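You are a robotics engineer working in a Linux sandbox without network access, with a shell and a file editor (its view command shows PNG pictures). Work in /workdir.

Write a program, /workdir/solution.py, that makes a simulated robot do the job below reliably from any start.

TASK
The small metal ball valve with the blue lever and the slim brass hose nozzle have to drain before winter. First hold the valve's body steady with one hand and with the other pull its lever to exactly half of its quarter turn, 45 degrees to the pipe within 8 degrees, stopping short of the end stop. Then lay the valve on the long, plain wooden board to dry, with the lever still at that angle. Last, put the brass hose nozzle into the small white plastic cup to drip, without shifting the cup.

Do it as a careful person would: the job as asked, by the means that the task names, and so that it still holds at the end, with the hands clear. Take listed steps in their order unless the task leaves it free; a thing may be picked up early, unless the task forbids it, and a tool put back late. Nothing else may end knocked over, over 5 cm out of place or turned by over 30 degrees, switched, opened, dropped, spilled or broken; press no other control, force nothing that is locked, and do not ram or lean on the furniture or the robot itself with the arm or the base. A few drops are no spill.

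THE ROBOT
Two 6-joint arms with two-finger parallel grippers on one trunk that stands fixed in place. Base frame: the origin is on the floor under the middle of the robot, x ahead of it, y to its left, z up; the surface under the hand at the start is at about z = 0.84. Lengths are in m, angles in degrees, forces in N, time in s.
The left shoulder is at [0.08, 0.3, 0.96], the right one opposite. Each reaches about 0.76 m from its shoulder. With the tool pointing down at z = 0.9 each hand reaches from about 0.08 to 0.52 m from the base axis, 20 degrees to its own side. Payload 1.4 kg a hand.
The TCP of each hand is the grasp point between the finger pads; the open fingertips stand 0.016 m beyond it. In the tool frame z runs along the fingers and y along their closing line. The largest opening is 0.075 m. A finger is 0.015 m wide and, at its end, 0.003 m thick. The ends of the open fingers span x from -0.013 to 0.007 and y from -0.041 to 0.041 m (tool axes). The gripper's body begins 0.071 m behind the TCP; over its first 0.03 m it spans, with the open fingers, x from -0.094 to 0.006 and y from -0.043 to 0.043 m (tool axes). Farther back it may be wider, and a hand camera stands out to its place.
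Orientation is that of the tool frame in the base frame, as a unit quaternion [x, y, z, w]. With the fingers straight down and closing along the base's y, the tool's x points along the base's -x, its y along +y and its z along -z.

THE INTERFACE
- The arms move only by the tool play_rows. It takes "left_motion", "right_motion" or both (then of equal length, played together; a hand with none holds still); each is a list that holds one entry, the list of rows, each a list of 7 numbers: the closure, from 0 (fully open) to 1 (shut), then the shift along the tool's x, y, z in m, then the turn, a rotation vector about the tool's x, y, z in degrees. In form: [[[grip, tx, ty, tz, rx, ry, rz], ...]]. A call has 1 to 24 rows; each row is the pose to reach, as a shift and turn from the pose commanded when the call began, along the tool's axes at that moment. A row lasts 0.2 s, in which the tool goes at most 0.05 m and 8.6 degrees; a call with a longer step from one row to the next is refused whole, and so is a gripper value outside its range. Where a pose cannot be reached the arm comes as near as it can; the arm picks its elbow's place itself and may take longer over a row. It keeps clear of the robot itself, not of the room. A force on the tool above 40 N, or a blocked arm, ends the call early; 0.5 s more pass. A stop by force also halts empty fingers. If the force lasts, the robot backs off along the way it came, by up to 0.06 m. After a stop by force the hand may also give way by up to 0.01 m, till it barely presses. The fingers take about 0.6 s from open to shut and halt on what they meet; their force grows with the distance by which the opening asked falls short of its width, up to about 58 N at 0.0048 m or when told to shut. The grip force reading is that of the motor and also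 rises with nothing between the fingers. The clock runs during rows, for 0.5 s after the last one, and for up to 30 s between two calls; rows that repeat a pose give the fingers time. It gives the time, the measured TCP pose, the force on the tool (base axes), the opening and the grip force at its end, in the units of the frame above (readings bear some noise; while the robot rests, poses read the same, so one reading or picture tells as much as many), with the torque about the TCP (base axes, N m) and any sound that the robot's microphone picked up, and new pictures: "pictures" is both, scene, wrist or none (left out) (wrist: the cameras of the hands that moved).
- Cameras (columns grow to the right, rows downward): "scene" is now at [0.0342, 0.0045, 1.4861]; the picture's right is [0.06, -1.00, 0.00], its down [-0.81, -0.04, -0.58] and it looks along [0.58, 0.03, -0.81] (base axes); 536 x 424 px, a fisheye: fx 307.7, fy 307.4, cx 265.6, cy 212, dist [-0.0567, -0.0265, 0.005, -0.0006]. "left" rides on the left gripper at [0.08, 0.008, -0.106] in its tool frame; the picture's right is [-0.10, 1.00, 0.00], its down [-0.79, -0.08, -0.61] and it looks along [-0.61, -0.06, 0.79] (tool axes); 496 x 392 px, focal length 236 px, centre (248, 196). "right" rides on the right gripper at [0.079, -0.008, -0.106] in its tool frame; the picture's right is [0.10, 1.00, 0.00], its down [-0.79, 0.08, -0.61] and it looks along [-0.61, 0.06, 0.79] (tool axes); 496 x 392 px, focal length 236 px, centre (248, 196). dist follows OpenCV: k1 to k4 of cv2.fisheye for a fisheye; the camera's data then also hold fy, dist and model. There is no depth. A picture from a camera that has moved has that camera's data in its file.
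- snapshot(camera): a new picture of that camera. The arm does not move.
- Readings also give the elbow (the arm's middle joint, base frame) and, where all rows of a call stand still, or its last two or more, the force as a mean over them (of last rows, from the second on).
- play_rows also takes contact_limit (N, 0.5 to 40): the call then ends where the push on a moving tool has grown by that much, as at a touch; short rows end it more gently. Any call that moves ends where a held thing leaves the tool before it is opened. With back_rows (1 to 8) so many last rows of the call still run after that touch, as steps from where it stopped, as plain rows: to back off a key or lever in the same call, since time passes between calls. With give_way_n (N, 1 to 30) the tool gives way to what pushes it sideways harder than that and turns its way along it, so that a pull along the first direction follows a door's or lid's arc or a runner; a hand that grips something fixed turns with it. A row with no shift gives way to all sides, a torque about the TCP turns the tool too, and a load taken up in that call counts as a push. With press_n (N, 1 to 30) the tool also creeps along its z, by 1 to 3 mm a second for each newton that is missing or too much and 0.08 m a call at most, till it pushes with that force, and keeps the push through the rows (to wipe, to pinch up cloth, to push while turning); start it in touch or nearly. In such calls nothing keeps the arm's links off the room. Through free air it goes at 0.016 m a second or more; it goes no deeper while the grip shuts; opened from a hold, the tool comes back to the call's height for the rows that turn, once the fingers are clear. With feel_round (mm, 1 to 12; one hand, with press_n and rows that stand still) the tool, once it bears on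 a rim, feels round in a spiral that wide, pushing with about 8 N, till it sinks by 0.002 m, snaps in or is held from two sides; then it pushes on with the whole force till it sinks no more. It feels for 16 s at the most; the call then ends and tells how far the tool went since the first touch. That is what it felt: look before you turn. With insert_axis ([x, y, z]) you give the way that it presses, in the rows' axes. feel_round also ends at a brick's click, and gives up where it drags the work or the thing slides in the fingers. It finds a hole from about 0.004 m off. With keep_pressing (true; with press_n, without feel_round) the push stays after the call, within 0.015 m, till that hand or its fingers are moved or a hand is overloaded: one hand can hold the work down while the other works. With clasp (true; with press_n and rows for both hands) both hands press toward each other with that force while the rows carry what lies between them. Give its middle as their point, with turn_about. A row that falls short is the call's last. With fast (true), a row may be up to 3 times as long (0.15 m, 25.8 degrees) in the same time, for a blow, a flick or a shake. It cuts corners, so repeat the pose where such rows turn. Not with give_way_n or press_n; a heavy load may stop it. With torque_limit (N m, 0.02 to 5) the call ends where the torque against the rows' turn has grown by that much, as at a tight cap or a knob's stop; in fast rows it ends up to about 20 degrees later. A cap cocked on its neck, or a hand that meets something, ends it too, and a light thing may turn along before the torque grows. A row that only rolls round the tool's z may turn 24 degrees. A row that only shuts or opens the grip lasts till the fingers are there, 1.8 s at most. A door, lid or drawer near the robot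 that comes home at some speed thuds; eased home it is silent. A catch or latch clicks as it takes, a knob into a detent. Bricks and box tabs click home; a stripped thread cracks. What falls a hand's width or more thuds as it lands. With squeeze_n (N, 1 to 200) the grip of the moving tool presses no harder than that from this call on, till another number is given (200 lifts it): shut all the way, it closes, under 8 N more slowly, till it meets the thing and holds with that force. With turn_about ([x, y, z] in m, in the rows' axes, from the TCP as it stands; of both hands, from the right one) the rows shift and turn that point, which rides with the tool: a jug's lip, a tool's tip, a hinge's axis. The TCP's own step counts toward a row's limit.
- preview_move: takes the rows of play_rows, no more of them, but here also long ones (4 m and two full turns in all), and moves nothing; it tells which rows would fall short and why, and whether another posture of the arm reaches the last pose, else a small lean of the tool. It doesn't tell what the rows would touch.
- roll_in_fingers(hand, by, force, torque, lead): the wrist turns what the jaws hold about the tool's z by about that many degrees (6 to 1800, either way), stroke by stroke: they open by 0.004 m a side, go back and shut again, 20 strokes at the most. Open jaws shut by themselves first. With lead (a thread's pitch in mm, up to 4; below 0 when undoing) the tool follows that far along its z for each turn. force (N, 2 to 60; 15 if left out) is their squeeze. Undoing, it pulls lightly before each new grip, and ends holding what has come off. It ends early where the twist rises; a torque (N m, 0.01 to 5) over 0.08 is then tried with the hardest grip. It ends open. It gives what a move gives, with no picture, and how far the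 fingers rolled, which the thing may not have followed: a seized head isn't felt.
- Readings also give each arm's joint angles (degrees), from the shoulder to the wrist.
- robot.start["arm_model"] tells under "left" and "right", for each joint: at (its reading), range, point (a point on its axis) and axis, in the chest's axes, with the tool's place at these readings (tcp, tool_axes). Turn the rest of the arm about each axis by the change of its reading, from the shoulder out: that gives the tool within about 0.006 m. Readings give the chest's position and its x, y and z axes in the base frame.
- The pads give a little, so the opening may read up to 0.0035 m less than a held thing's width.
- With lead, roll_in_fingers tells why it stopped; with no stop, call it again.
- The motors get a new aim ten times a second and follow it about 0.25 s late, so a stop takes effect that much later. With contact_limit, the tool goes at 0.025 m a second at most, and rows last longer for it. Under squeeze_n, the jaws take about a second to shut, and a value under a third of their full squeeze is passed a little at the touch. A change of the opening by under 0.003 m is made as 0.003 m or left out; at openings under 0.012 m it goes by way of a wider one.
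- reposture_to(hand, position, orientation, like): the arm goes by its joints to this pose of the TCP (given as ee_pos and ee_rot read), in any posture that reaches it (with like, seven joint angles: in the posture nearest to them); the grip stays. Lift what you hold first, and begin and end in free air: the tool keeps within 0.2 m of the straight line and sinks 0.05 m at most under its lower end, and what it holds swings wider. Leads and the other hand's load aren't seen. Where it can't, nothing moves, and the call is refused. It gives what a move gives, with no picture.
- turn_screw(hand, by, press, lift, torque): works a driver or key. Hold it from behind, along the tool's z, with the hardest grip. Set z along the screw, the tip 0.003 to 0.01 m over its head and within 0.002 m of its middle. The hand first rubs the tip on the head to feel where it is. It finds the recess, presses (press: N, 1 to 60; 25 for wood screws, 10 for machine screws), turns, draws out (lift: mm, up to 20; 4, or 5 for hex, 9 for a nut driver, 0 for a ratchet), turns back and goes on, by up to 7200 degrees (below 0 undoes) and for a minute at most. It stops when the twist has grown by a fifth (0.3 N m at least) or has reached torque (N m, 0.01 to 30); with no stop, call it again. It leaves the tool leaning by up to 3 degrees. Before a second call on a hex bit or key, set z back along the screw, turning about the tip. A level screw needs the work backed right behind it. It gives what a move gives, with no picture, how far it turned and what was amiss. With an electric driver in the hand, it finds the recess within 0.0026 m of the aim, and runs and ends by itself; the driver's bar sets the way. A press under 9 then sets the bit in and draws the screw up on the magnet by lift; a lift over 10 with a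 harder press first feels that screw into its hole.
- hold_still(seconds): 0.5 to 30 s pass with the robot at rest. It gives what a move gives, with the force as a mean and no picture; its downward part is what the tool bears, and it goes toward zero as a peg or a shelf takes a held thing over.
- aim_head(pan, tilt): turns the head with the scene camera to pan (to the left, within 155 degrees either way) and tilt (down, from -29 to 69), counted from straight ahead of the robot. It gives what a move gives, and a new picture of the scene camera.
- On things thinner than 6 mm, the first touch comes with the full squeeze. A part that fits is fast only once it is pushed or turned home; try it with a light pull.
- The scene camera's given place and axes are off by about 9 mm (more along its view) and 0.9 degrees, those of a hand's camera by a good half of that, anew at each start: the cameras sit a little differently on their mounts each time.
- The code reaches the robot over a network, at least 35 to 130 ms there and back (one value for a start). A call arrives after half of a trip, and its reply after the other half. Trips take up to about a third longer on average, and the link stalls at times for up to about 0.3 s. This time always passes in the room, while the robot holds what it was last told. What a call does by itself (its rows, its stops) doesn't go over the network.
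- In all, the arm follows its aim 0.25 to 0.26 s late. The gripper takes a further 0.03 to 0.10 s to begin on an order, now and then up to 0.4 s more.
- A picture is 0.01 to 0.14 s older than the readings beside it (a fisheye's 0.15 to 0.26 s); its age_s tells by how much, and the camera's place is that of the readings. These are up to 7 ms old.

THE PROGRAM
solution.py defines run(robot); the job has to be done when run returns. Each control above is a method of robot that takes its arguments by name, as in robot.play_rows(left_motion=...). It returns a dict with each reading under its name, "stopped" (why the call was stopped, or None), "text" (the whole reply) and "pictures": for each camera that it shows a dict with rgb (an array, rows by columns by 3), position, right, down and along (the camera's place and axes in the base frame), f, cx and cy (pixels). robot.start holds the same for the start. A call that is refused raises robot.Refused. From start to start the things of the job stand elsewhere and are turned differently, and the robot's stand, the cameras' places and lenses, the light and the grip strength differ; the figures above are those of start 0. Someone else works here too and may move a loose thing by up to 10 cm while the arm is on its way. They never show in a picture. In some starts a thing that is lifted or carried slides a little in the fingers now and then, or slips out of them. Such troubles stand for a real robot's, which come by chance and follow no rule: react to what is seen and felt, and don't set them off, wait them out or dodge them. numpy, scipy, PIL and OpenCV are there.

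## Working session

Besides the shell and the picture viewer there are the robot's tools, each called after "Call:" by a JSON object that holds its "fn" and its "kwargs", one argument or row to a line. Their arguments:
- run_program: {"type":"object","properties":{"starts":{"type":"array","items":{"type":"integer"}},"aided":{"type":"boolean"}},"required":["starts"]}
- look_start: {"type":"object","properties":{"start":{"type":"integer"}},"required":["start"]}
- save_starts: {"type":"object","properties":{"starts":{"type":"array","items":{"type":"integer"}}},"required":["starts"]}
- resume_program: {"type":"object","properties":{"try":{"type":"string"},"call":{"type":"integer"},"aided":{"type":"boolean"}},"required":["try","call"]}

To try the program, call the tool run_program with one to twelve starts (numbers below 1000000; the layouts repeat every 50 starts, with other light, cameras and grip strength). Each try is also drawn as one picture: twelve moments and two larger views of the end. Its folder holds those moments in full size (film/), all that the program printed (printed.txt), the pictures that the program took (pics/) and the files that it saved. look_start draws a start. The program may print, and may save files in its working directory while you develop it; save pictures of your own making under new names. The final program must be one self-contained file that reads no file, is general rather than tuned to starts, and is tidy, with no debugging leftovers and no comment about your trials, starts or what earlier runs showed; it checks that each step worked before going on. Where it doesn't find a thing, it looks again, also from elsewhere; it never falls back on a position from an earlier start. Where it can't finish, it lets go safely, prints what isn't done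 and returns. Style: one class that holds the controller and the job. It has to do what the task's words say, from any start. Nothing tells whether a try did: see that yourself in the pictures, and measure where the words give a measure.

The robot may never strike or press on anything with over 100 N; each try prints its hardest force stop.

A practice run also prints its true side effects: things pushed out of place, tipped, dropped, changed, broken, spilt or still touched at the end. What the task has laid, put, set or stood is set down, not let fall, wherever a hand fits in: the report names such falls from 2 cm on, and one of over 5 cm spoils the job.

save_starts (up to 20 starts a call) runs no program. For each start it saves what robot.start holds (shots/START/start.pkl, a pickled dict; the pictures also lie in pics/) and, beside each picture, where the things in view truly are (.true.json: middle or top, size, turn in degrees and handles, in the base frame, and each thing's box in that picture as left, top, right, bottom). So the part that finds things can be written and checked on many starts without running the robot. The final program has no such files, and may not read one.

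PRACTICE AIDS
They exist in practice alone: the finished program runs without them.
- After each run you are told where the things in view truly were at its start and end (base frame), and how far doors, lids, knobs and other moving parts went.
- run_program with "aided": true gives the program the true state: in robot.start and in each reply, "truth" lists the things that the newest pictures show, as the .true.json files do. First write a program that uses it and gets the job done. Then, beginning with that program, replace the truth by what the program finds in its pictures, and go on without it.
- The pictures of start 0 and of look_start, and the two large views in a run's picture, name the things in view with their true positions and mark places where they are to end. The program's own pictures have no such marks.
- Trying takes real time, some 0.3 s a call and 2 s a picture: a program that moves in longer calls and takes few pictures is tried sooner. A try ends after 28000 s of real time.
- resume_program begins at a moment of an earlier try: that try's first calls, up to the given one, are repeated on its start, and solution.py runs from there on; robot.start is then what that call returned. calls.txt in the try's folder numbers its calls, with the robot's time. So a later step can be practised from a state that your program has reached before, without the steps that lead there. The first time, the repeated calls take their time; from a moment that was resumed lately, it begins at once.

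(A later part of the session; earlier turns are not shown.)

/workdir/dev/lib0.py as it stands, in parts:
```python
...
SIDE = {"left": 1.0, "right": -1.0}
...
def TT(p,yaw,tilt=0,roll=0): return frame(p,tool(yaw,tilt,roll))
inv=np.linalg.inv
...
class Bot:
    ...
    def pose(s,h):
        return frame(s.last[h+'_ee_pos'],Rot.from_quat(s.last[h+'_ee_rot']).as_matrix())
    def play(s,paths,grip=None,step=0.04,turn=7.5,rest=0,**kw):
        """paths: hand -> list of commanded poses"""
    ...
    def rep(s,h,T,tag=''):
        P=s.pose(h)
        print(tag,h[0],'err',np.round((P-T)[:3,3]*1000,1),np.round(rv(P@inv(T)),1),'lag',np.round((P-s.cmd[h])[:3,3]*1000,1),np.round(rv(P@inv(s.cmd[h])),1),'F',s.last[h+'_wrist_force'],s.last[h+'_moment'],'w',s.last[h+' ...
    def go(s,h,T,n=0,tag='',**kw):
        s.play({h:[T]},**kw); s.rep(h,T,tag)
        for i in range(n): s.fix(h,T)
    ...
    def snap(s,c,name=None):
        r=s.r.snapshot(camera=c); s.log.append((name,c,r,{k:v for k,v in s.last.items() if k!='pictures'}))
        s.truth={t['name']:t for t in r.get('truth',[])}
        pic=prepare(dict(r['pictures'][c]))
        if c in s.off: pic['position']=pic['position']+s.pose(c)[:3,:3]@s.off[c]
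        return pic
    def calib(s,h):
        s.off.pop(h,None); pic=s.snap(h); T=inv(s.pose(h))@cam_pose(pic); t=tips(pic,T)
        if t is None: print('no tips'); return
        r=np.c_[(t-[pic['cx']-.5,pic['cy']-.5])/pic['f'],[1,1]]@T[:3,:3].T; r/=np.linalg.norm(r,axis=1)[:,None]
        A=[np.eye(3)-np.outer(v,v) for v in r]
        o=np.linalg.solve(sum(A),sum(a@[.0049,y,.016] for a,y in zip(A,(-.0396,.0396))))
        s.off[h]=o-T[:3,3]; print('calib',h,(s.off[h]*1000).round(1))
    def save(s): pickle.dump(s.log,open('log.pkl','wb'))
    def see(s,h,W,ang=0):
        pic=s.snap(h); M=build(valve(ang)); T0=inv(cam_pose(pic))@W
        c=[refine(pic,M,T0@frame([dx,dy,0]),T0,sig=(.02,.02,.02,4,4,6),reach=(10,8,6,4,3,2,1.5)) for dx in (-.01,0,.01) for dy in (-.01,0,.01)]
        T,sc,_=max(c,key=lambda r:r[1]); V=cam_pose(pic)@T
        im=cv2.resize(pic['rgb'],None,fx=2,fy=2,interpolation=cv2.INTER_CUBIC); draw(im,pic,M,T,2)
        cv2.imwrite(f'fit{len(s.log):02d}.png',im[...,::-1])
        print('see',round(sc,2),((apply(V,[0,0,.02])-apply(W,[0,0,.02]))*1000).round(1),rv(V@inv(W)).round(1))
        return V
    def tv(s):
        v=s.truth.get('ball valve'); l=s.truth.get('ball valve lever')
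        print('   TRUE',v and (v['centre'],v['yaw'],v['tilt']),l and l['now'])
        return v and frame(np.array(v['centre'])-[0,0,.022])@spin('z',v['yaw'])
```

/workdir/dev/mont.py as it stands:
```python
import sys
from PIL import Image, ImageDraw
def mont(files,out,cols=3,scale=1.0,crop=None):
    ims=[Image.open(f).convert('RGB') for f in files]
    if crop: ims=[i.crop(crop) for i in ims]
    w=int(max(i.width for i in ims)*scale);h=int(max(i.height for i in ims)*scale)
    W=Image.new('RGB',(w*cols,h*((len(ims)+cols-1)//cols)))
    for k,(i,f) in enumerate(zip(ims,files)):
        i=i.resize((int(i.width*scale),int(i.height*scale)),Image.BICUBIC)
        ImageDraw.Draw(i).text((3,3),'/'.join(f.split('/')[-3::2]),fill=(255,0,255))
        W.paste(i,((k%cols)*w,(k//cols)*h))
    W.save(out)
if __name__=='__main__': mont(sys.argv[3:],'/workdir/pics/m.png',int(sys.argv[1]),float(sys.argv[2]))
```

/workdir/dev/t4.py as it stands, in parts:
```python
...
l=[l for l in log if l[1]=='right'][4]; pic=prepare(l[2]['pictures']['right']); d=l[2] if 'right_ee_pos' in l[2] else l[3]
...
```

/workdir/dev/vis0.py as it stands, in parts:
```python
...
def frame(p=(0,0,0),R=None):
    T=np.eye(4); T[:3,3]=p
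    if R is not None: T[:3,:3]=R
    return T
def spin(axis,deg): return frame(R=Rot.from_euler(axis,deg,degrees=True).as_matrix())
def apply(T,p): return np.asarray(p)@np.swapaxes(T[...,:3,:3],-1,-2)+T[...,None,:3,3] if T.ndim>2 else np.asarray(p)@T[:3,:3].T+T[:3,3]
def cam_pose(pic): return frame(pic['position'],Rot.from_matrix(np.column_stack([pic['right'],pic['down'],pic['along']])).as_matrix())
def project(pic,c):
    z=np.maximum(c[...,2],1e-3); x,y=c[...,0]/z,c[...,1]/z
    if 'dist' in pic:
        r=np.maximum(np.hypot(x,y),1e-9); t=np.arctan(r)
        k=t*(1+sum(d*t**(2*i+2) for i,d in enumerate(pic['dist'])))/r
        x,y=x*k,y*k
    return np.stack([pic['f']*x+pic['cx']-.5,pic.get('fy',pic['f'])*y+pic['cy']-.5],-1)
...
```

View /workdir/pics/m.png

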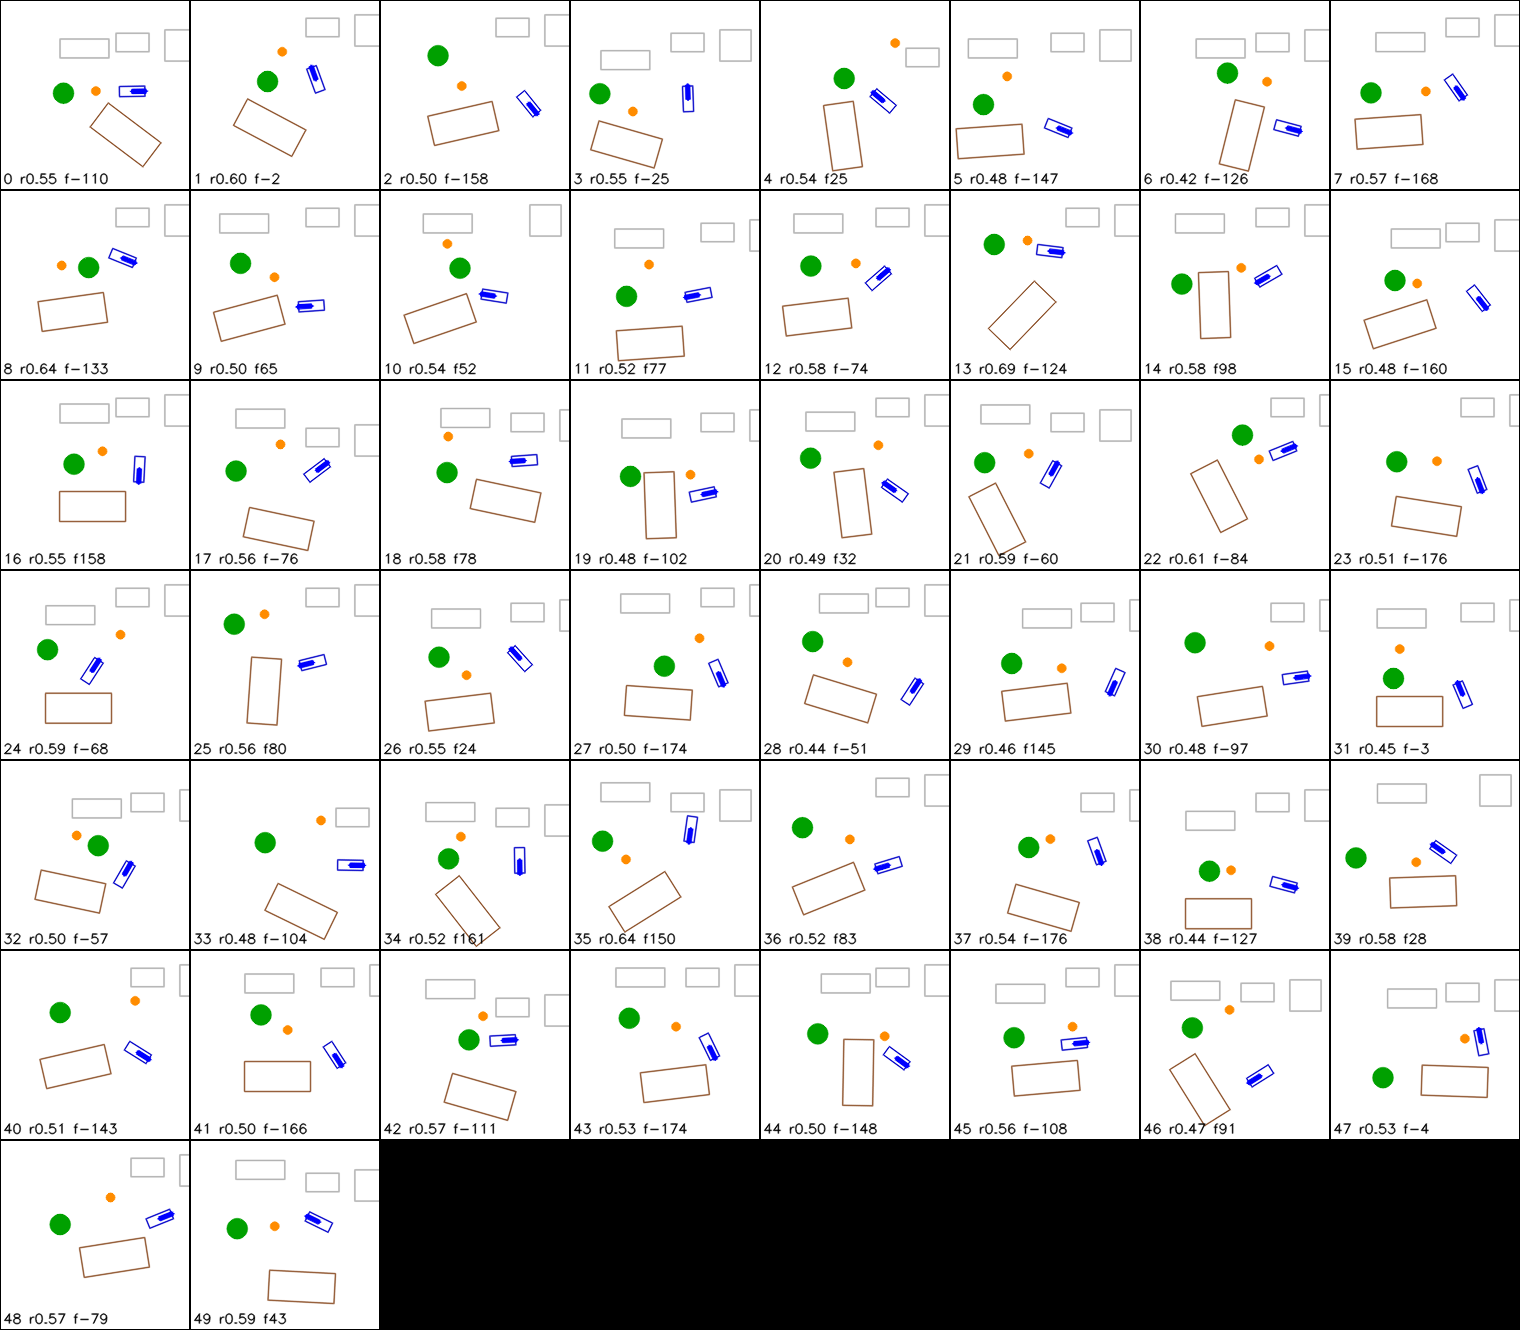

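```bash
cd /workdir; cat > dev/e6.py <<'E'

def run(robot):
    b=Bot(robot); rep=b.rep; b.rep=lambda *a:None
    b.last=robot.aim_head(pan=0,tilt=50); b.snap('scene'); W=b.tv()
    b.calib('right')
    b.play({h:[frame([0,0,.1])@b.pose(h)] for h in SIDE})
    b.go('left',TT([.40,.12,1.0],-30,10)); b.calib('left'); b.go('left',TT([.33,.25,1.05],-20,30))
    def truth():
        b.snap('scene'); W=b.tv()
        if W is None: b.snap('right'); W=b.tv()
        return W
    def grasp(obl,x=-.031):
        G=TT([x,0,.021],obl,40)
        for k in range(3):
            W=truth()
            b.go('right',frame([0,0,.05])@W@G@frame([0,0,-.05]),grip=0)
            V=b.see('right',W)
            b.go('right',V@G@frame([0,0,-.025]),n=1)
            V=b.see('right',V)
            if np.abs(truth()-W).max()<.01: break
        b.go('right',V@G,n=1)
        b.play({'right':[b.cmd['right']]},grip=1,rest=6)
        print('OBL',obl,'w',b.last['right_gripper_width'],b.last['right_wrist_force'],b.last['right_moment'],'hand yaw',np.degrees(np.arctan2(*b.pose('right')[1::-1,2])).round(1))
        truth()
        return G
    W=truth(); yaw=np.degrees(np.arctan2(W[1,0],W[0,0])); s=-1 if yaw>20 else 1
    for obl in (25*s,45*s,-35*s,-50*s):
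        grasp(obl)
        b.play({'right':[b.cmd['right']]},grip=0,rest=4)
        b.go('right',b.cmd['right']@frame([0,0,-.06]))
    G=grasp(0)
    b.go('right',frame([0,0,.10])@b.cmd['right'])
    H=frame([.45,.03,.985],Rot.from_euler('ZYX',[87,-5,-78],degrees=True).as_matrix())
    b.go('right',H@G,n=1); b.last=robot.aim_head(pan=0,tilt=50)
    b.go('left',H@TT([.033,0,.056],0,-66)@frame([0,0,-.07]),n=1)
    V=b.see('left',H)
    for x,z,t in ((33,56,66),(33,60,66),(33,64,66),(40,56,66),(38,56,80),(38,60,80)):
        L=TT([x/1000,0,z/1000],0,-t)
        b.go('left',V@L@frame([0,0,-.03]),n=1,grip=.45)
        V=b.see('left',V)
        b.go('left',V@L,n=2)
        b.play({'left':[b.cmd['left']]},grip=1,rest=4)
        V=b.see('left',V); b.snap('scene'); D=inv(V)@b.pose('left')
        o=f"{x} {z} {t}: at {(D[:3,3]*1000).round(1)} w {b.last['left_gripper_width']} M"
        C=b.cmd['left']
        for a in (5,10,15,20,25,30):
            b.play({'left':[V@spin('z',-a)@inv(V)@C]},turn=4); o+=f" {-np.dot(b.last['left_moment'],V[:3,2])*-1:.2f}"
        b.snap('scene'); print(o,'lever',b.truth['ball valve lever']['now'])
        b.play({'left':[V@spin('z',4)@inv(V)@C,C]},turn=3)
        b.play({'left':[b.cmd['left']]},grip=.45,rest=4)
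    b.save()
E
cd dev; cat vis0.py lib0.py e6.py > ../solution.py
```

```text
(no output)
```

Call:
{"fn": "run_program", "kwargs": {
  "starts": [20],
  "aided": true
}}

```text
start 20: the program ran to its end; ended at 177 s after 186 calls; force stops 0; side effects: spare ball valve is still touched; picture: runs/010_start20/film.png
truly, at the start (base frame, m): ball valve middle [0.513, -0.108, 0.862], turned 55.0 degrees; ball valve lever middle [0.522, -0.096, 0.888], turned to 0.0 degrees (shut 90.0, open 0.0); oak shelf board middle [0.471, 0.032, 0.85], turned -173.0 degrees; hose nozzle middle [0.664, -0.053, 0.882], turned -99.0 degrees; mixing cup middle [0.621, 0.173, 0.873], turned 57.0 degrees; chore list middle [0.585, -0.28, 0.84], its own corners [[0.634, -0.206, 0.84], [0.524, -0.215, 0.84], [0.536, -0.355, 0.84], [0.646, -0.345, 0.84]], 100% lying open; trailer hubcap middle [0.49, -0.55, 0.853], turned -90.0 degrees; wheel cloth middle [0.727, -0.447, 0.843], its own corners [[0.796, -0.522, 0.844], [0.799, -0.383, 0.843], [0.661, -0.375, 0.845], [0.658, -0.514, 0.843]], 100% lying open; tin of paste wax middle [0.78, -0.26, 0.853], turned 90.0 degrees; waxing brush middle [0.743, 0.107, 0.882], turned 90.0 degrees; sanding block middle [0.79, -0.1, 0.855], turned 90.0 degrees
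truly, at the end (base frame, m): ball valve middle [0.416, 0.026, 0.988], turned 84.0 degrees; ball valve lever middle [0.393, 0.044, 0.994], turned to 0.1 degrees (shut 90.0, open 0.0); oak shelf board middle [0.471, 0.032, 0.85], turned -173.0 degrees; hose nozzle middle [0.664, -0.053, 0.882], turned -99.0 degrees; mixing cup middle [0.621, 0.173, 0.873], turned 57.0 degrees; chore list middle [0.585, -0.28, 0.84], its own corners [[0.634, -0.206, 0.84], [0.524, -0.215, 0.84], [0.536, -0.355, 0.84], [0.646, -0.345, 0.84]], 100% lying open; waxing brush middle [0.743, 0.107, 0.882], turned 90.0 degrees; sanding block middle [0.79, -0.1, 0.855], turned 90.0 degrees
truly, parts that move: ball valve lever turns from 90 (shut) to 0 (open) degrees: 0 at the start, 0 to 27.3 on the way, 0.1 at the end
.862], 55.0, 0) 0.0
OBL -25 w 0.0256 [-2.6, -1.5, 0.5] [0.0, 0.02, 0.0] hand yaw 27.2
   TRUE ([0.521, -0.115, 0.862], 29.0, 0) 0.0
   TRUE ([0.521, -0.115, 0.862], 29.0, 0) 0.0
see 0.54 [ 4.9 -9.  -8.3] [-2.9  2.2 -0.3]
see 0.48 [-1.1  2.3  2.1] [-0.9  1.5 -1.8]
   TRUE ([0.521, -0.115, 0.862], 29.0, 0) 0.0
OBL -45 w 0.0349 [-0.9, 1.0, 0.4] [-0.03, -0.01, 0.01] hand yaw -24.6
   TRUE ([0.532, -0.125, 0.862], 15.0, 0) 0.0
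   TRUE ([0.532, -0.125, 0.862], 15.0, 0) 0.0
see 0.56 [  1.7  -4.4 -13.2] [-0.8  3.2  0.6]
see 0.56 [0.9 5.5 2.8] [ 0.3 -0.5 -0.1]
   TRUE ([0.532, -0.125, 0.862], 15.0, 0) 0.0
OBL 35 w 0.0256 [0.0, -0.5, 1.3] [0.02, 0.04, 0.07] hand yaw 51.6
   TRUE ([0.524, -0.109, 0.863], 51.0, 1) 0.0
   TRUE ([0.524, -0.109, 0.862], 51.0, 0) 0.0
see 0.63 [-4.2 -2.1 -9.3] [-1.2  4.2  1.1]
see 0.42 [1.6 4.9 3.3] [-0.6 -0.2  1.1]
   TRUE ([0.524, -0.109, 0.862], 51.0, 0) 0.0
OBL 50 w 0.0 [0.1, -0.3, -0.1] [-0.03, -0.03, -0.04] hand yaw 108.6
   TRUE ([0.518, -0.081, 0.862], 42.0, 0) 0.0
SHORT ['right hand out of reach, approached as far as the arm can: row 2 (row 2: joint 4 at its end (1 is at the shoulder); short by 0.011 m and 1.0 degrees)']
   TRUE ([0.518, -0.081, 0.862], 42.0, 0) 0.0
see 0.52 [  1.4  -4.3 -11.4] [-3.7  2.1 -0.2]
see 0.51 [0.7 0.8 1.6] [0.2 1.2 0.6]
   TRUE ([0.518, -0.081, 0.862], 42.0, 0) 0.0
OBL 0 w 0.0256 [-4.2, -0.7, 0.3] [0.04, -0.16, -0.06] hand yaw 41.5
   TRUE ([0.517, -0.079, 0.862], 42.0, 0) 0.0
see 0.62 [-11.8  -5.9   5.9] [1.5 2.4 2.2]
see 0.62 [-2.   4.4  2.1] [-0.7 -0.8 -0.8]
see 0.46 [-0.4  0.1 -0.5] [ 1.7 -0.   1. ]
33 56 66: at [33.4  0.1 54.4] w 0.0137 M 0.41 0.69 0.90 1.03 1.12 1.21 lever 11.4
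see 0.62 [ 3.9 -1.1 -4.3] [-3.7  1.5 -5. ]
see 0.47 [-1.6 -2.5  0.4] [ 0.3 -2.3 -0.1]
33 60 66: at [35.4 -2.  57.5] w 0.0139 M 0.11 0.17 0.16 0.12 0.14 0.30 lever 27.3
see 0.61 [ 1.8 -0.4 -3.3] [-0.9  1.5 -0.6]
see 0.42 [-2.1 -0.8  0.5] [ 0.4 -0.5  0.8]
33 64 66: at [34.8 -1.4 60.4] w 0.0139 M 0.13 0.15 0.17 0.18 0.18 0.19 lever 26.7
see 0.6 [ 4.7 -1.7 -1.8] [-0.8  0.3 -0.2]
see 0.56 [-3.6  0.2  1. ] [0.4 2.2 1.6]
40 56 66: at [41.2 -1.  49.5] w 0.0137 M 0.13 0.18 0.51 0.29 0.21 0.22 lever 1.8
see 0.62 [ 0.8  2.2 -1. ] [ 0.9 -0.2 -0.6]
see 0.48 [ 2.6 -9.3 -1.9] [ 0.4  0.5 -1.7]
38 56 80: at [45.9  0.4 59.9] w 0.0137 M 0.15 0.03 0.43 0.84 0.89 0.35 lever 23.1
see 0.62 [-0.   2.1 -0.9] [-1.4 -0.2 -0.3]
see 0.45 [-1.  -2.8 -2. ] [ 0.8  0.9 -0.4]
38 60 80: at [41.   0.5 60.4] w 0.0139 M 0.36 0.54 0.68 0.85 0.91 1.04 lever 11.5
```

```bash
cd /workdir; cat > dev/c1.py <<'E'
import sys,pickle; sys.path.insert(0,'dev')
from vis0 import *
log=pickle.load(open('runs/010_start20/log.pkl','rb'))
sc=[l for l in log if l[1]=='scene'][-12:]
t=[]
for n,c,r,last in sc:
    pic=r['pictures']['scene']; u=project(pic,apply(np.linalg.inv(cam_pose(pic)),np.array([.40,.05,.99]))).astype(int)
    t.append(cv2.resize(pic['rgb'][u[1]-32:u[1]+28,u[0]-32:u[0]+48],None,fx=4.5,fy=4.5,interpolation=cv2.INTER_CUBIC)[...,::-1])
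cv2.imwrite('pics/m.png',np.vstack([np.hstack(t[i:i+4]) for i in (0,4,8)]))
E
python3 dev/c1.py
```

```text
(no output)
```

View /workdir/pics/m.png

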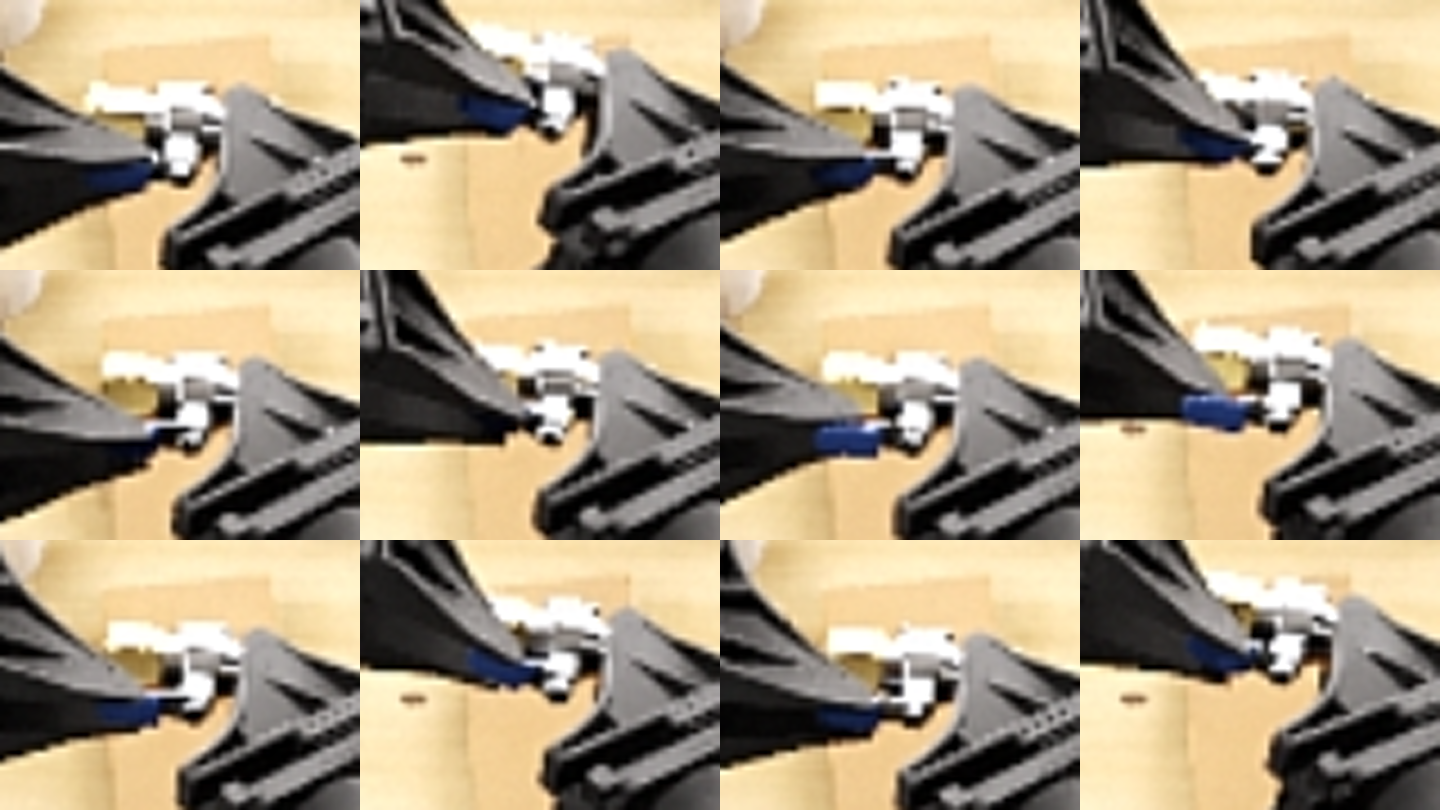

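```bash
cd /workdir; cat > dev/c1.py <<'E'
import sys,pickle; sys.path.insert(0,'dev')
from vis0 import *
log=pickle.load(open('runs/010_start20/log.pkl','rb'))
idx=[i for i,l in enumerate(log) if l[1]=='left'][-12:][1::2]
t=[]
for i in idx:
    im=cv2.imread(f'runs/010_start20/fit{i+1:02d}.png'); raw=cv2.resize(log[i][2]['pictures']['left']['rgb'],None,fx=2,fy=2,interpolation=cv2.INTER_CUBIC)[...,::-1]
    t.append(np.vstack([raw[150:520,390:630],im[150:520,390:630]]))
cv2.imwrite('pics/m.png',np.hstack(t))
E
python3 dev/c1.py; cat dev/t5.py | head -50
```

```text
exec(open('vis0.py').read()); exec(open('lib0.py').read())
from scipy.optimize import differential_evolution
from scipy.spatial import cKDTree
def hand_pts(w):
    P=[]
    st=[(16,-3,3),(0,-12,6),(-20,-27,11),(-45,-48,17),(-71,-90,22)]
    for z,x0,t in st:
        for x in np.linspace(x0,7,max(2,int((7-x0)/15)+2)):
            for s in (1,-1): P+=[(x,s*w/2,z),(x,s*(w/2+t),z)]
    for z in (-75,-105):
        for x in np.linspace(-94,6,6):
            for y in np.linspace(-50,50,6): P.append((x,y,z))
    for z in (-130,-160,-190,-220,-250):
        for a in np.arange(8)*np.pi/4: P.append((-44+38*np.cos(a),38*np.sin(a),z))
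    P+=list(box((70,100),(-22,22),(-128,-96)))
    return np.array(P,float)/1000
HP=hand_pts(45)
for t in (55,65,75):
  for gt in (25,45):
    G=TT([-.030,0,.017],0,gt); A=apply(G,hand_pts(27))
    print(t,gt,[round(cKDTree(A).query(apply(spin('z',-a)@TT([.031,0,.052],0,-t),HP))[0].min()*1000) for a in (0,45,65)])
import sys
for t in (60,70):
  L=TT([.031,0,.052],0,-t)
  Ls=np.array([spin('z',-a)@L for a in (-5,30,65)]+[L@frame([0,0,-.07]),spin('z',-45)@L@frame([0,0,-.06])])
  Gs=np.array([TT([-.030,0,.017],0,gt) for gt in (25,35,45)])
  def parts(x):
    V=frame(x[:3],Rot.from_euler('ZYX',x[3:],degrees=True).as_matrix())
    a=V@Ls;b=V@Gs
    ml=margin('left',a[:,:3,3],a[:,:3,:3]);mr=margin('right',b[:,:3,3],b[:,:3,:3])
    low=min(apply(a,HP)[...,2].min(),apply(b,HP)[...,2].min())
    return ml[0].min(),ml[1].min(),mr[0].min(),mr[1].min(),low,a,b
  for zmax in (.97,1.02):
    def f(x):
        a,b,c,d,low,_,_=parts(x)
        return -min(a,c,b*1000,d*1000,25)+1000*max(0,.935-low)+abs(x[5])*.01+abs(x[4])*.01+abs(x[1])*10
    r=differential_evolution(f,[(.42,.55),(-.15,.1),(.9,zmax),(30,150),(-40,40),(-130,130)],seed=1,maxiter=60,popsize=12,polish=False)
    p=parts(r.x); print(t,r.x.round(3),np.round(p[:5],3))
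    print(ik('left',p[5][:,:3,3],p[5][:,:3,:3])[0].round(0).tolist(),ik('right',p[6][:,:3,3],p[6][:,:3,:3])[0].round(0).tolist())
```

View /workdir/pics/m.png

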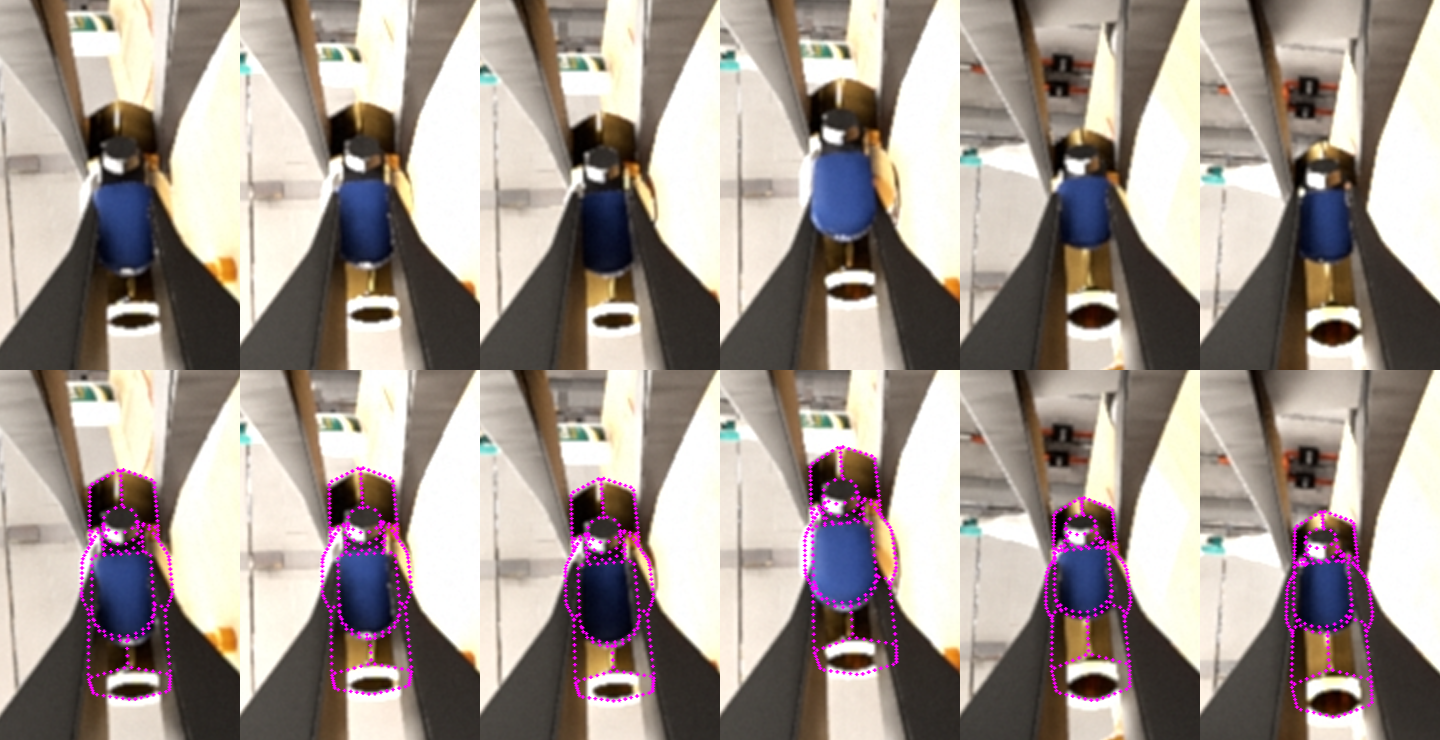

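```bash
cd /workdir; grep calib runs/010_start20/printed.txt; grep -n aim_head runs/010_start20/calls.txt; cat > dev/e7.py <<'E'

def run(robot):
    b=Bot(robot); rep=b.rep; b.rep=lambda *a:None
    b.grip['right']=1; b.off={'right':np.array([2,2.9,-2])/1000,'left':np.array([-1.2,-5.6,1.7])/1000}
    H=frame([.45,.03,.985],Rot.from_euler('ZYX',[87,-5,-78],degrees=True).as_matrix())
    b.go('left',H@TT([.033,0,.056],0,-66)@frame([0,0,-.07]),n=1)
    V=b.see('left',H)
    for x,z,t in ((33,66,66),(33,70,66),(33,74,66),(33,78,66),(28,66,66),(38,66,66),(30,57,55),(30,61,55),(30,65,55),(30,69,55)):
        L=TT([x/1000,0,z/1000],0,-t)
        b.go('left',V@L@frame([0,0,-.03]),n=1,grip=.45)
        V=b.see('left',V)
        b.go('left',V@L,n=2)
        V=b.see('left',V); D0=inv(V)@b.pose('left')
        b.play({'left':[b.cmd['left']]},grip=1,rest=4)
        V=b.see('left',V); D=inv(V)@b.pose('left')
        o=f"{x} {z} {t}: pre {(D0[:3,3]*1000).round(1)} at {(D[:3,3]*1000).round(1)} w {b.last['left_gripper_width']} M"
        C=b.cmd['left']
        for a in (10,20,30):
            b.play({'left':[V@spin('z',-a)@inv(V)@C]},turn=4); o+=f" {-np.dot(b.last['left_moment'],V[:3,2])*-1:.2f}"
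        b.snap('scene'); print(o,'w',b.last['left_gripper_width'],'lever',b.truth['ball valve lever']['now'])
        b.play({'left':[V@spin('z',4)@inv(V)@C,C]},turn=3)
        b.play({'left':[b.cmd['left']]},grip=.45,rest=4)
    b.save()
E
cd dev; sed -i "s/        print('see',round/        if sc<.35: print('see',round/" lib0.py; cat vis0.py lib0.py e7.py > ../solution.py
```

```text
calib right [ 2.   2.9 -2. ]
calib left [-0.8 -5.5  1.6]
1:1 1.2 s aim_head
75:75 67.4 s aim_head
```

Call:
{"fn": "resume_program", "kwargs": {
  "try": "010_start20",
  "call": 75,
  "aided": true
}}

```text
start 20: the program ran to its end; ended at 226 s after 153 calls; force stops 0; side effects: spare ball valve is still touched; picture: runs/011_start20/film.png
truly, at the start (base frame, m): ball valve middle [0.513, -0.108, 0.862], turned 55.0 degrees; ball valve lever middle [0.522, -0.096, 0.888], turned to 0.0 degrees (shut 90.0, open 0.0); oak shelf board middle [0.471, 0.032, 0.85], turned -173.0 degrees; hose nozzle middle [0.664, -0.053, 0.882], turned -99.0 degrees; mixing cup middle [0.621, 0.173, 0.873], turned 57.0 degrees; chore list middle [0.585, -0.28, 0.84], its own corners [[0.634, -0.206, 0.84], [0.524, -0.215, 0.84], [0.536, -0.355, 0.84], [0.646, -0.345, 0.84]], 100% lying open; trailer hubcap middle [0.49, -0.55, 0.853], turned -90.0 degrees; wheel cloth middle [0.727, -0.447, 0.843], its own corners [[0.796, -0.522, 0.844], [0.799, -0.383, 0.843], [0.661, -0.375, 0.845], [0.658, -0.514, 0.843]], 100% lying open; tin of paste wax middle [0.78, -0.26, 0.853], turned 90.0 degrees; waxing brush middle [0.743, 0.107, 0.882], turned 90.0 degrees; sanding block middle [0.79, -0.1, 0.855], turned 90.0 degrees
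truly, at the end (base frame, m): ball valve middle [0.413, 0.027, 0.987], turned 90.0 degrees; ball valve lever middle [0.388, 0.041, 0.994], turned to 0.0 degrees (shut 90.0, open 0.0); oak shelf board middle [0.471, 0.032, 0.85], turned -173.0 degrees; hose nozzle middle [0.664, -0.053, 0.882], turned -99.0 degrees; mixing cup middle [0.621, 0.173, 0.873], turned 57.0 degrees; chore list middle [0.585, -0.28, 0.84], its own corners [[0.634, -0.206, 0.84], [0.524, -0.215, 0.84], [0.536, -0.355, 0.84], [0.646, -0.345, 0.84]], 100% lying open; waxing brush middle [0.743, 0.107, 0.882], turned 90.0 degrees; sanding block middle [0.79, -0.1, 0.855], turned 90.0 degrees
truly, parts that move: ball valve lever turns from 90 (shut) to 0 (open) degrees: 0 at the start, 0 to 27.8 on the way, 0 at the end
33 66 66: pre [31.5  0.3 61.1] at [31.9 -1.1 61.2] w 0.0139 M 0.16 0.23 0.13 w 0.0139 lever 27.8
33 70 66: pre [33.1 -1.  66.2] at [32.5 -1.8 65.8] w 0.0139 M 0.30 0.26 0.19 w 0.0139 lever 27.7
33 74 66: pre [34.7  1.2 72.9] at [33.2 -2.9 70.7] w 0.0134 M 0.19 0.22 0.24 w 0.0134 lever 27.2
see 0.33 [ 0.1 -2.3 -0.8] [ 1.  -1.3  1.5]
33 78 66: pre [34.5  2.2 76.2] at [39.4 -0.2 74.3] w 0.0 M 0.07 0.09 0.06 w 0.0 lever 0.1
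28 66 66: pre [28.3 -0.4 60.5] at [27.5 -1.2 59.3] w 0.0137 M 0.14 0.34 0.17 w 0.0139 lever 26.3
38 66 66: pre [38.6  2.  61.2] at [38.  -1.5 60.6] w 0.0139 M 0.33 0.19 0.22 w 0.0137 lever 26.9
30 57 55: pre [31.   1.1 54.3] at [30.   0.3 52.7] w 0.0137 M 0.18 0.81 0.36 w 0.0137 lever 23.1
30 61 55: pre [29.9  1.2 54.2] at [29.8 -0.1 54.2] w 0.0137 M 0.31 0.13 0.31 w 0.0137 lever 26.1
30 65 55: pre [29.   0.7 62.1] at [28.5 -2.3 55.7] w 0.0137 M 0.15 0.26 0.25 w 0.0137 lever 25.8
30 69 55: pre [32.4  2.1 67.7] at [30.  -2.7 61.9] w 0.0139 M 0.15 0.21 0.16 w 0.0139 lever 26.9
```

```bash
cd /workdir; python3 dev/mont.py 3 1 $(for s in 0 4 13 22 35 47; do echo shots/$s/pics/000_scene.png; done)
```

```text
(no output)
```

View /workdir/pics/m.png

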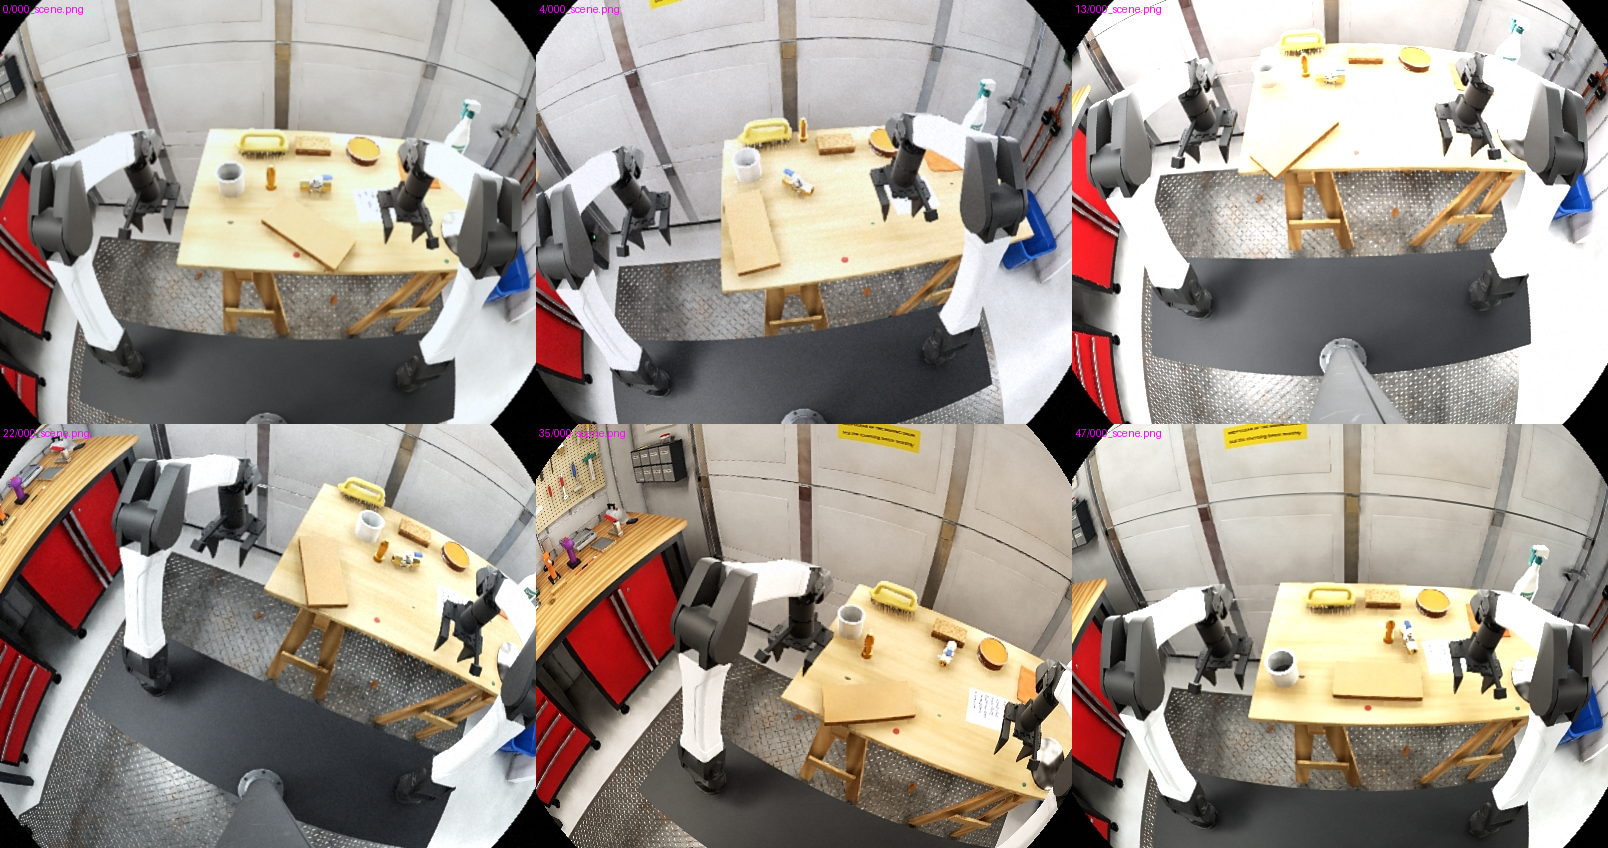

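```bash
cd /workdir; cat > dev/e8.py <<'E'

def run(robot):
    b=Bot(robot)
    for t in (50,42,34):
        b.last=robot.aim_head(pan=0,tilt=t); b.snap('scene')
    N=np.array(b.truth['hose nozzle']['centre'])*[1,1,0]+[0,0,.84]; C=np.array(b.truth['mixing cup']['centre'])*[1,1,0]+[0,0,.84]
    hd=lambda p:np.degrees(np.arctan2(p[1]-.3,p[0]-.06))
    b.play({h:[frame([0,0,.1])@b.pose(h)] for h in SIDE})
    G=TT(C+[0,0,.075],hd(C),50)
    b.go('left',frame([0,0,.08])@G@frame([0,0,-.06]),n=1); b.calib('left'); b.snap('left','c1')
    b.go('left',frame([0,0,.03])@G@frame([0,0,-.02]),n=1); b.snap('left','c2')
    b.go('left',frame([0,0,.09])@G@frame([0,0,-.02]))
    G=TT(N+[0,0,.064],hd(N),50)
    b.go('left',frame([0,0,.08])@G@frame([0,0,-.06]),n=1); b.snap('left','n1')
    b.go('left',G@frame([0,0,-.05]),n=1); b.snap('left','n2')
    b.go('left',G,n=2); b.snap('left','n3')
    b.play({'left':[b.cmd['left']]},grip=1,rest=4); b.rep('left',G); b.snap('left','n4')
    b.go('left',frame([0,0,.10])@b.cmd['left']); b.snap('left','n5')
    G=TT(C+[0,0,.071],hd(C),50)
    b.go('left',frame([0,0,.09])@G,n=1); b.snap('left','n6')
    b.save()
E
cd dev; cat vis0.py lib0.py e8.py > ../solution.py
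```

```text
(no output)
```

Call:
{"fn": "run_program", "kwargs": {
  "starts": [2],
  "aided": true
}}

```text
start 2: the program ran to its end; ended at 23 s after 32 calls; force stops 0; side effects: hose nozzle is still touched; picture: runs/012_start2/film.png
truly, at the start (base frame, m): ball valve middle [0.536, -0.154, 0.862], turned -141.0 degrees; ball valve lever middle [0.524, -0.163, 0.888], turned to 0.0 degrees (shut 90.0, open 0.0); oak shelf board middle [0.47, 0.064, 0.85], turned -77.0 degrees; hose nozzle middle [0.595, 0.069, 0.882], turned 101.0 degrees; mixing cup middle [0.696, 0.148, 0.873], turned -165.0 degrees; chore list middle [0.585, -0.28, 0.84], its own corners [[0.634, -0.206, 0.84], [0.524, -0.215, 0.84], [0.536, -0.355, 0.84], [0.646, -0.345, 0.84]], 100% lying open; trailer hubcap middle [0.49, -0.55, 0.853], turned -90.0 degrees; wheel cloth middle [0.727, -0.447, 0.843], its own corners [[0.796, -0.522, 0.844], [0.799, -0.383, 0.843], [0.661, -0.375, 0.845], [0.658, -0.514, 0.843]], 100% lying open; tin of paste wax middle [0.78, -0.26, 0.853], turned 90.0 degrees; sanding block middle [0.79, -0.1, 0.855], turned 90.0 degrees
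truly, at the end (base frame, m): ball valve middle [0.536, -0.154, 0.862], turned -141.0 degrees; ball valve lever middle [0.524, -0.163, 0.888], turned to 0.0 degrees (shut 90.0, open 0.0); oak shelf board middle [0.47, 0.064, 0.85], turned -77.0 degrees; hose nozzle middle [0.683, 0.142, 0.967], turned 110.0 degrees; mixing cup middle [0.696, 0.148, 0.873], turned -165.0 degrees; waxing brush middle [0.815, 0.107, 0.882], turned 90.0 degrees; chore list middle [0.585, -0.28, 0.84], its own corners [[0.634, -0.206, 0.84], [0.524, -0.215, 0.84], [0.536, -0.355, 0.84], [0.646, -0.345, 0.84]], 100% lying open; sanding block middle [0.79, -0.1, 0.855], turned 90.0 degrees; trailer hubcap middle [0.49, -0.55, 0.853], turned -90.0 degrees; wheel cloth middle [0.727, -0.447, 0.843], its own corners [[0.796, -0.522, 0.844], [0.799, -0.383, 0.843], [0.661, -0.375, 0.845], [0.658, -0.514, 0.843]], 100% lying open; tin of paste wax middle [0.78, -0.26, 0.853], turned 90.0 degrees
truly, parts that move: ball valve lever turns from 90 (shut) to 0 (open) degrees: 0 at the start, 0 to 0 on the way, 0 at the end
-5.1] [0.01, 0.02, 0.0] w 0.075 0.0
  fix l err [ 3.1 -0.6  0.7] [ 0.1 -0.3 -0.1] lag [-3.1  3.2  6.3] [-0.2 -0.3  0.3] F [-14.6, 3.6, -6.2] [-0.05, -0.09, -0.04] w 0.075 0.0
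calib left [-6.5 -0.8  4.2]
 l err [-2.2  1.8  7.4] [-0.  -0.5  0. ] lag [-2.2  1.8  7.4] [-0.  -0.5  0. ] F [-9.3, 1.9, -0.9] [-0.01, 0.04, 0.04] w 0.075 0.0
  fix l err [-0.1  0.4 -2.4] [ 0.1  0.2 -0.1] lag [-2.3  2.3  5.1] [ 0.1 -0.3 -0. ] F [-8.9, 2.1, -1.9] [-0.02, -0.02, -0.03] w 0.075 0.0
SHORT ['left hand out of reach, approached as far as the arm can: row 2 (row 2: the arm is stretched; short by 0.013 m and 0.0 degrees)']
 l err [ 0.4  0.4 -3.3] [-0.2 -1.6 -0.1] lag [ 0.4  0.4 -3.3] [-0.2 -1.6 -0.1] F [1.4, 0.7, 1.7] [-0.02, 0.01, -0.01] w 0.075 0.1
 l err [ -4.5   2.1 -20.3] [ 0.6  1.  -0.1] lag [ -4.5   2.1 -20.3] [ 0.6  1.  -0.1] F [0.7, 0.0, -1.5] [0.0, 0.0, -0.05] w 0.075 0.0
  fix l err [ 2.9 -1.4  4.5] [-0.4 -1.1 -0. ] lag [ -1.6   0.7 -15.7] [ 0.2 -0.1 -0.2] F [-0.8, -0.8, -1.3] [0.02, -0.06, 0.01] w 0.075 0.2
 l err [-1.3 -0.8 -4.4] [-0.2 -0.7  0. ] lag [-1.3 -0.8 -4.4] [-0.2 -0.7  0. ] F [1.1, -0.7, 3.4] [0.06, 0.09, -0.02] w 0.075 0.0
  fix l err [-2.3  1.8 -4.8] [0.1 0.1 0.3] lag [-3.7  1.  -9.3] [-0.1 -0.6  0.4] F [-8.6, 3.1, -1.0] [-0.02, -0.08, 0.01] w 0.075 0.1
 l err [ -5.4   0.9 -10.9] [0.1 0.3 0.1] lag [ -5.4   0.9 -10.9] [0.1 0.3 0.1] F [-8.1, 3.4, -0.1] [0.06, 0.1, -0.05] w 0.075 0.0
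  fix l err [ 3.  -0.9  3.7] [-0.2 -1.1 -0.2] lag [-2.4  0.  -7.2] [-0.1 -0.9 -0.1] F [0.1, 0.2, 0.3] [0.01, 0.03, 0.03] w 0.075 0.0
  fix l err [ 1.4 -0.1  1.2] [-0.1 -0.4 -0.1] lag [-1.  -0.1 -6. ] [-0.2 -1.3 -0.2] F [-1.8, 1.2, 0.4] [0.08, -0.04, 0.02] w 0.075 0.1
 l err [ 0.7 -0.2 -0.2] [-0.   0.1  0. ] lag [-1.7 -0.2 -7.4] [-0.2 -0.8 -0.1] F [-2.8, 1.1, 0.9] [0.05, -0.03, 0.05] w 0.0169 57.8
 l err [ -5.    2.1 -35.7] [ 1.1  2.2 -0.2] lag [ -5.    2.1 -35.7] [ 1.1  2.2 -0.2] F [-0.1, 0.0, -4.0] [0.0, -0.12, 0.0] w 0.0169 58.2
SHORT ['left hand out of reach, approached as far as the arm can: row 4 (row 4: the arm is stretched; short by 0.012 m and 1.0 degrees)']
 l err [-13.8  -6.2 -13. ] [ 0.1  0.5 -0.9] lag [-13.8  -6.2 -13. ] [ 0.1  0.5 -0.9] F [-4.9, 1.7, -1.9] [0.0, -0.1, 0.0] w 0.0169 57.8
SHORT ['left hand out of reach, approached as far as the arm can: row 1 (row 1: the arm is stretched; short by 0.019 m and 1.0 degrees)']
  fix l err [-14.3  -6.3 -13.6] [ 0.3  0.7 -0.9] lag [-28.1 -12.5 -26.6] [ 0.4  1.2 -1.8] F [-2.7, 0.5, -1.0] [0.0, -0.08, 0.01] w 0.0169 58.1
```

```bash
cd /workdir; cat > dev/c1.py <<'E'
import sys,pickle; sys.path.insert(0,'dev')
from vis0 import *
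log=pickle.load(open('runs/012_start2/log.pkl','rb'))
t=[l[2]['pictures'][l[1]]['rgb'][...,::-1] for l in log if l[0]]
t=[cv2.resize(i[0:300,130:370],None,fx=1.65,fy=1.65,interpolation=cv2.INTER_CUBIC) for i in t]
cv2.imwrite('pics/m.png',np.vstack([np.hstack(t[i:i+4]) for i in (0,4)]))
for l in log[:3]: print(np.median(l[2]['pictures']['scene']['rgb'][120:300,200:380].reshape(-1,3),0),(l[2]['pictures']['scene']['rgb'].max(-1)>=254).mean())
E
python3 dev/c1.py
```

```text
[223. 200. 150.] 0.019835961700929317
[190. 170. 146.] 0.013306110954660659
[171. 172. 163.] 0.03148320895522388
```

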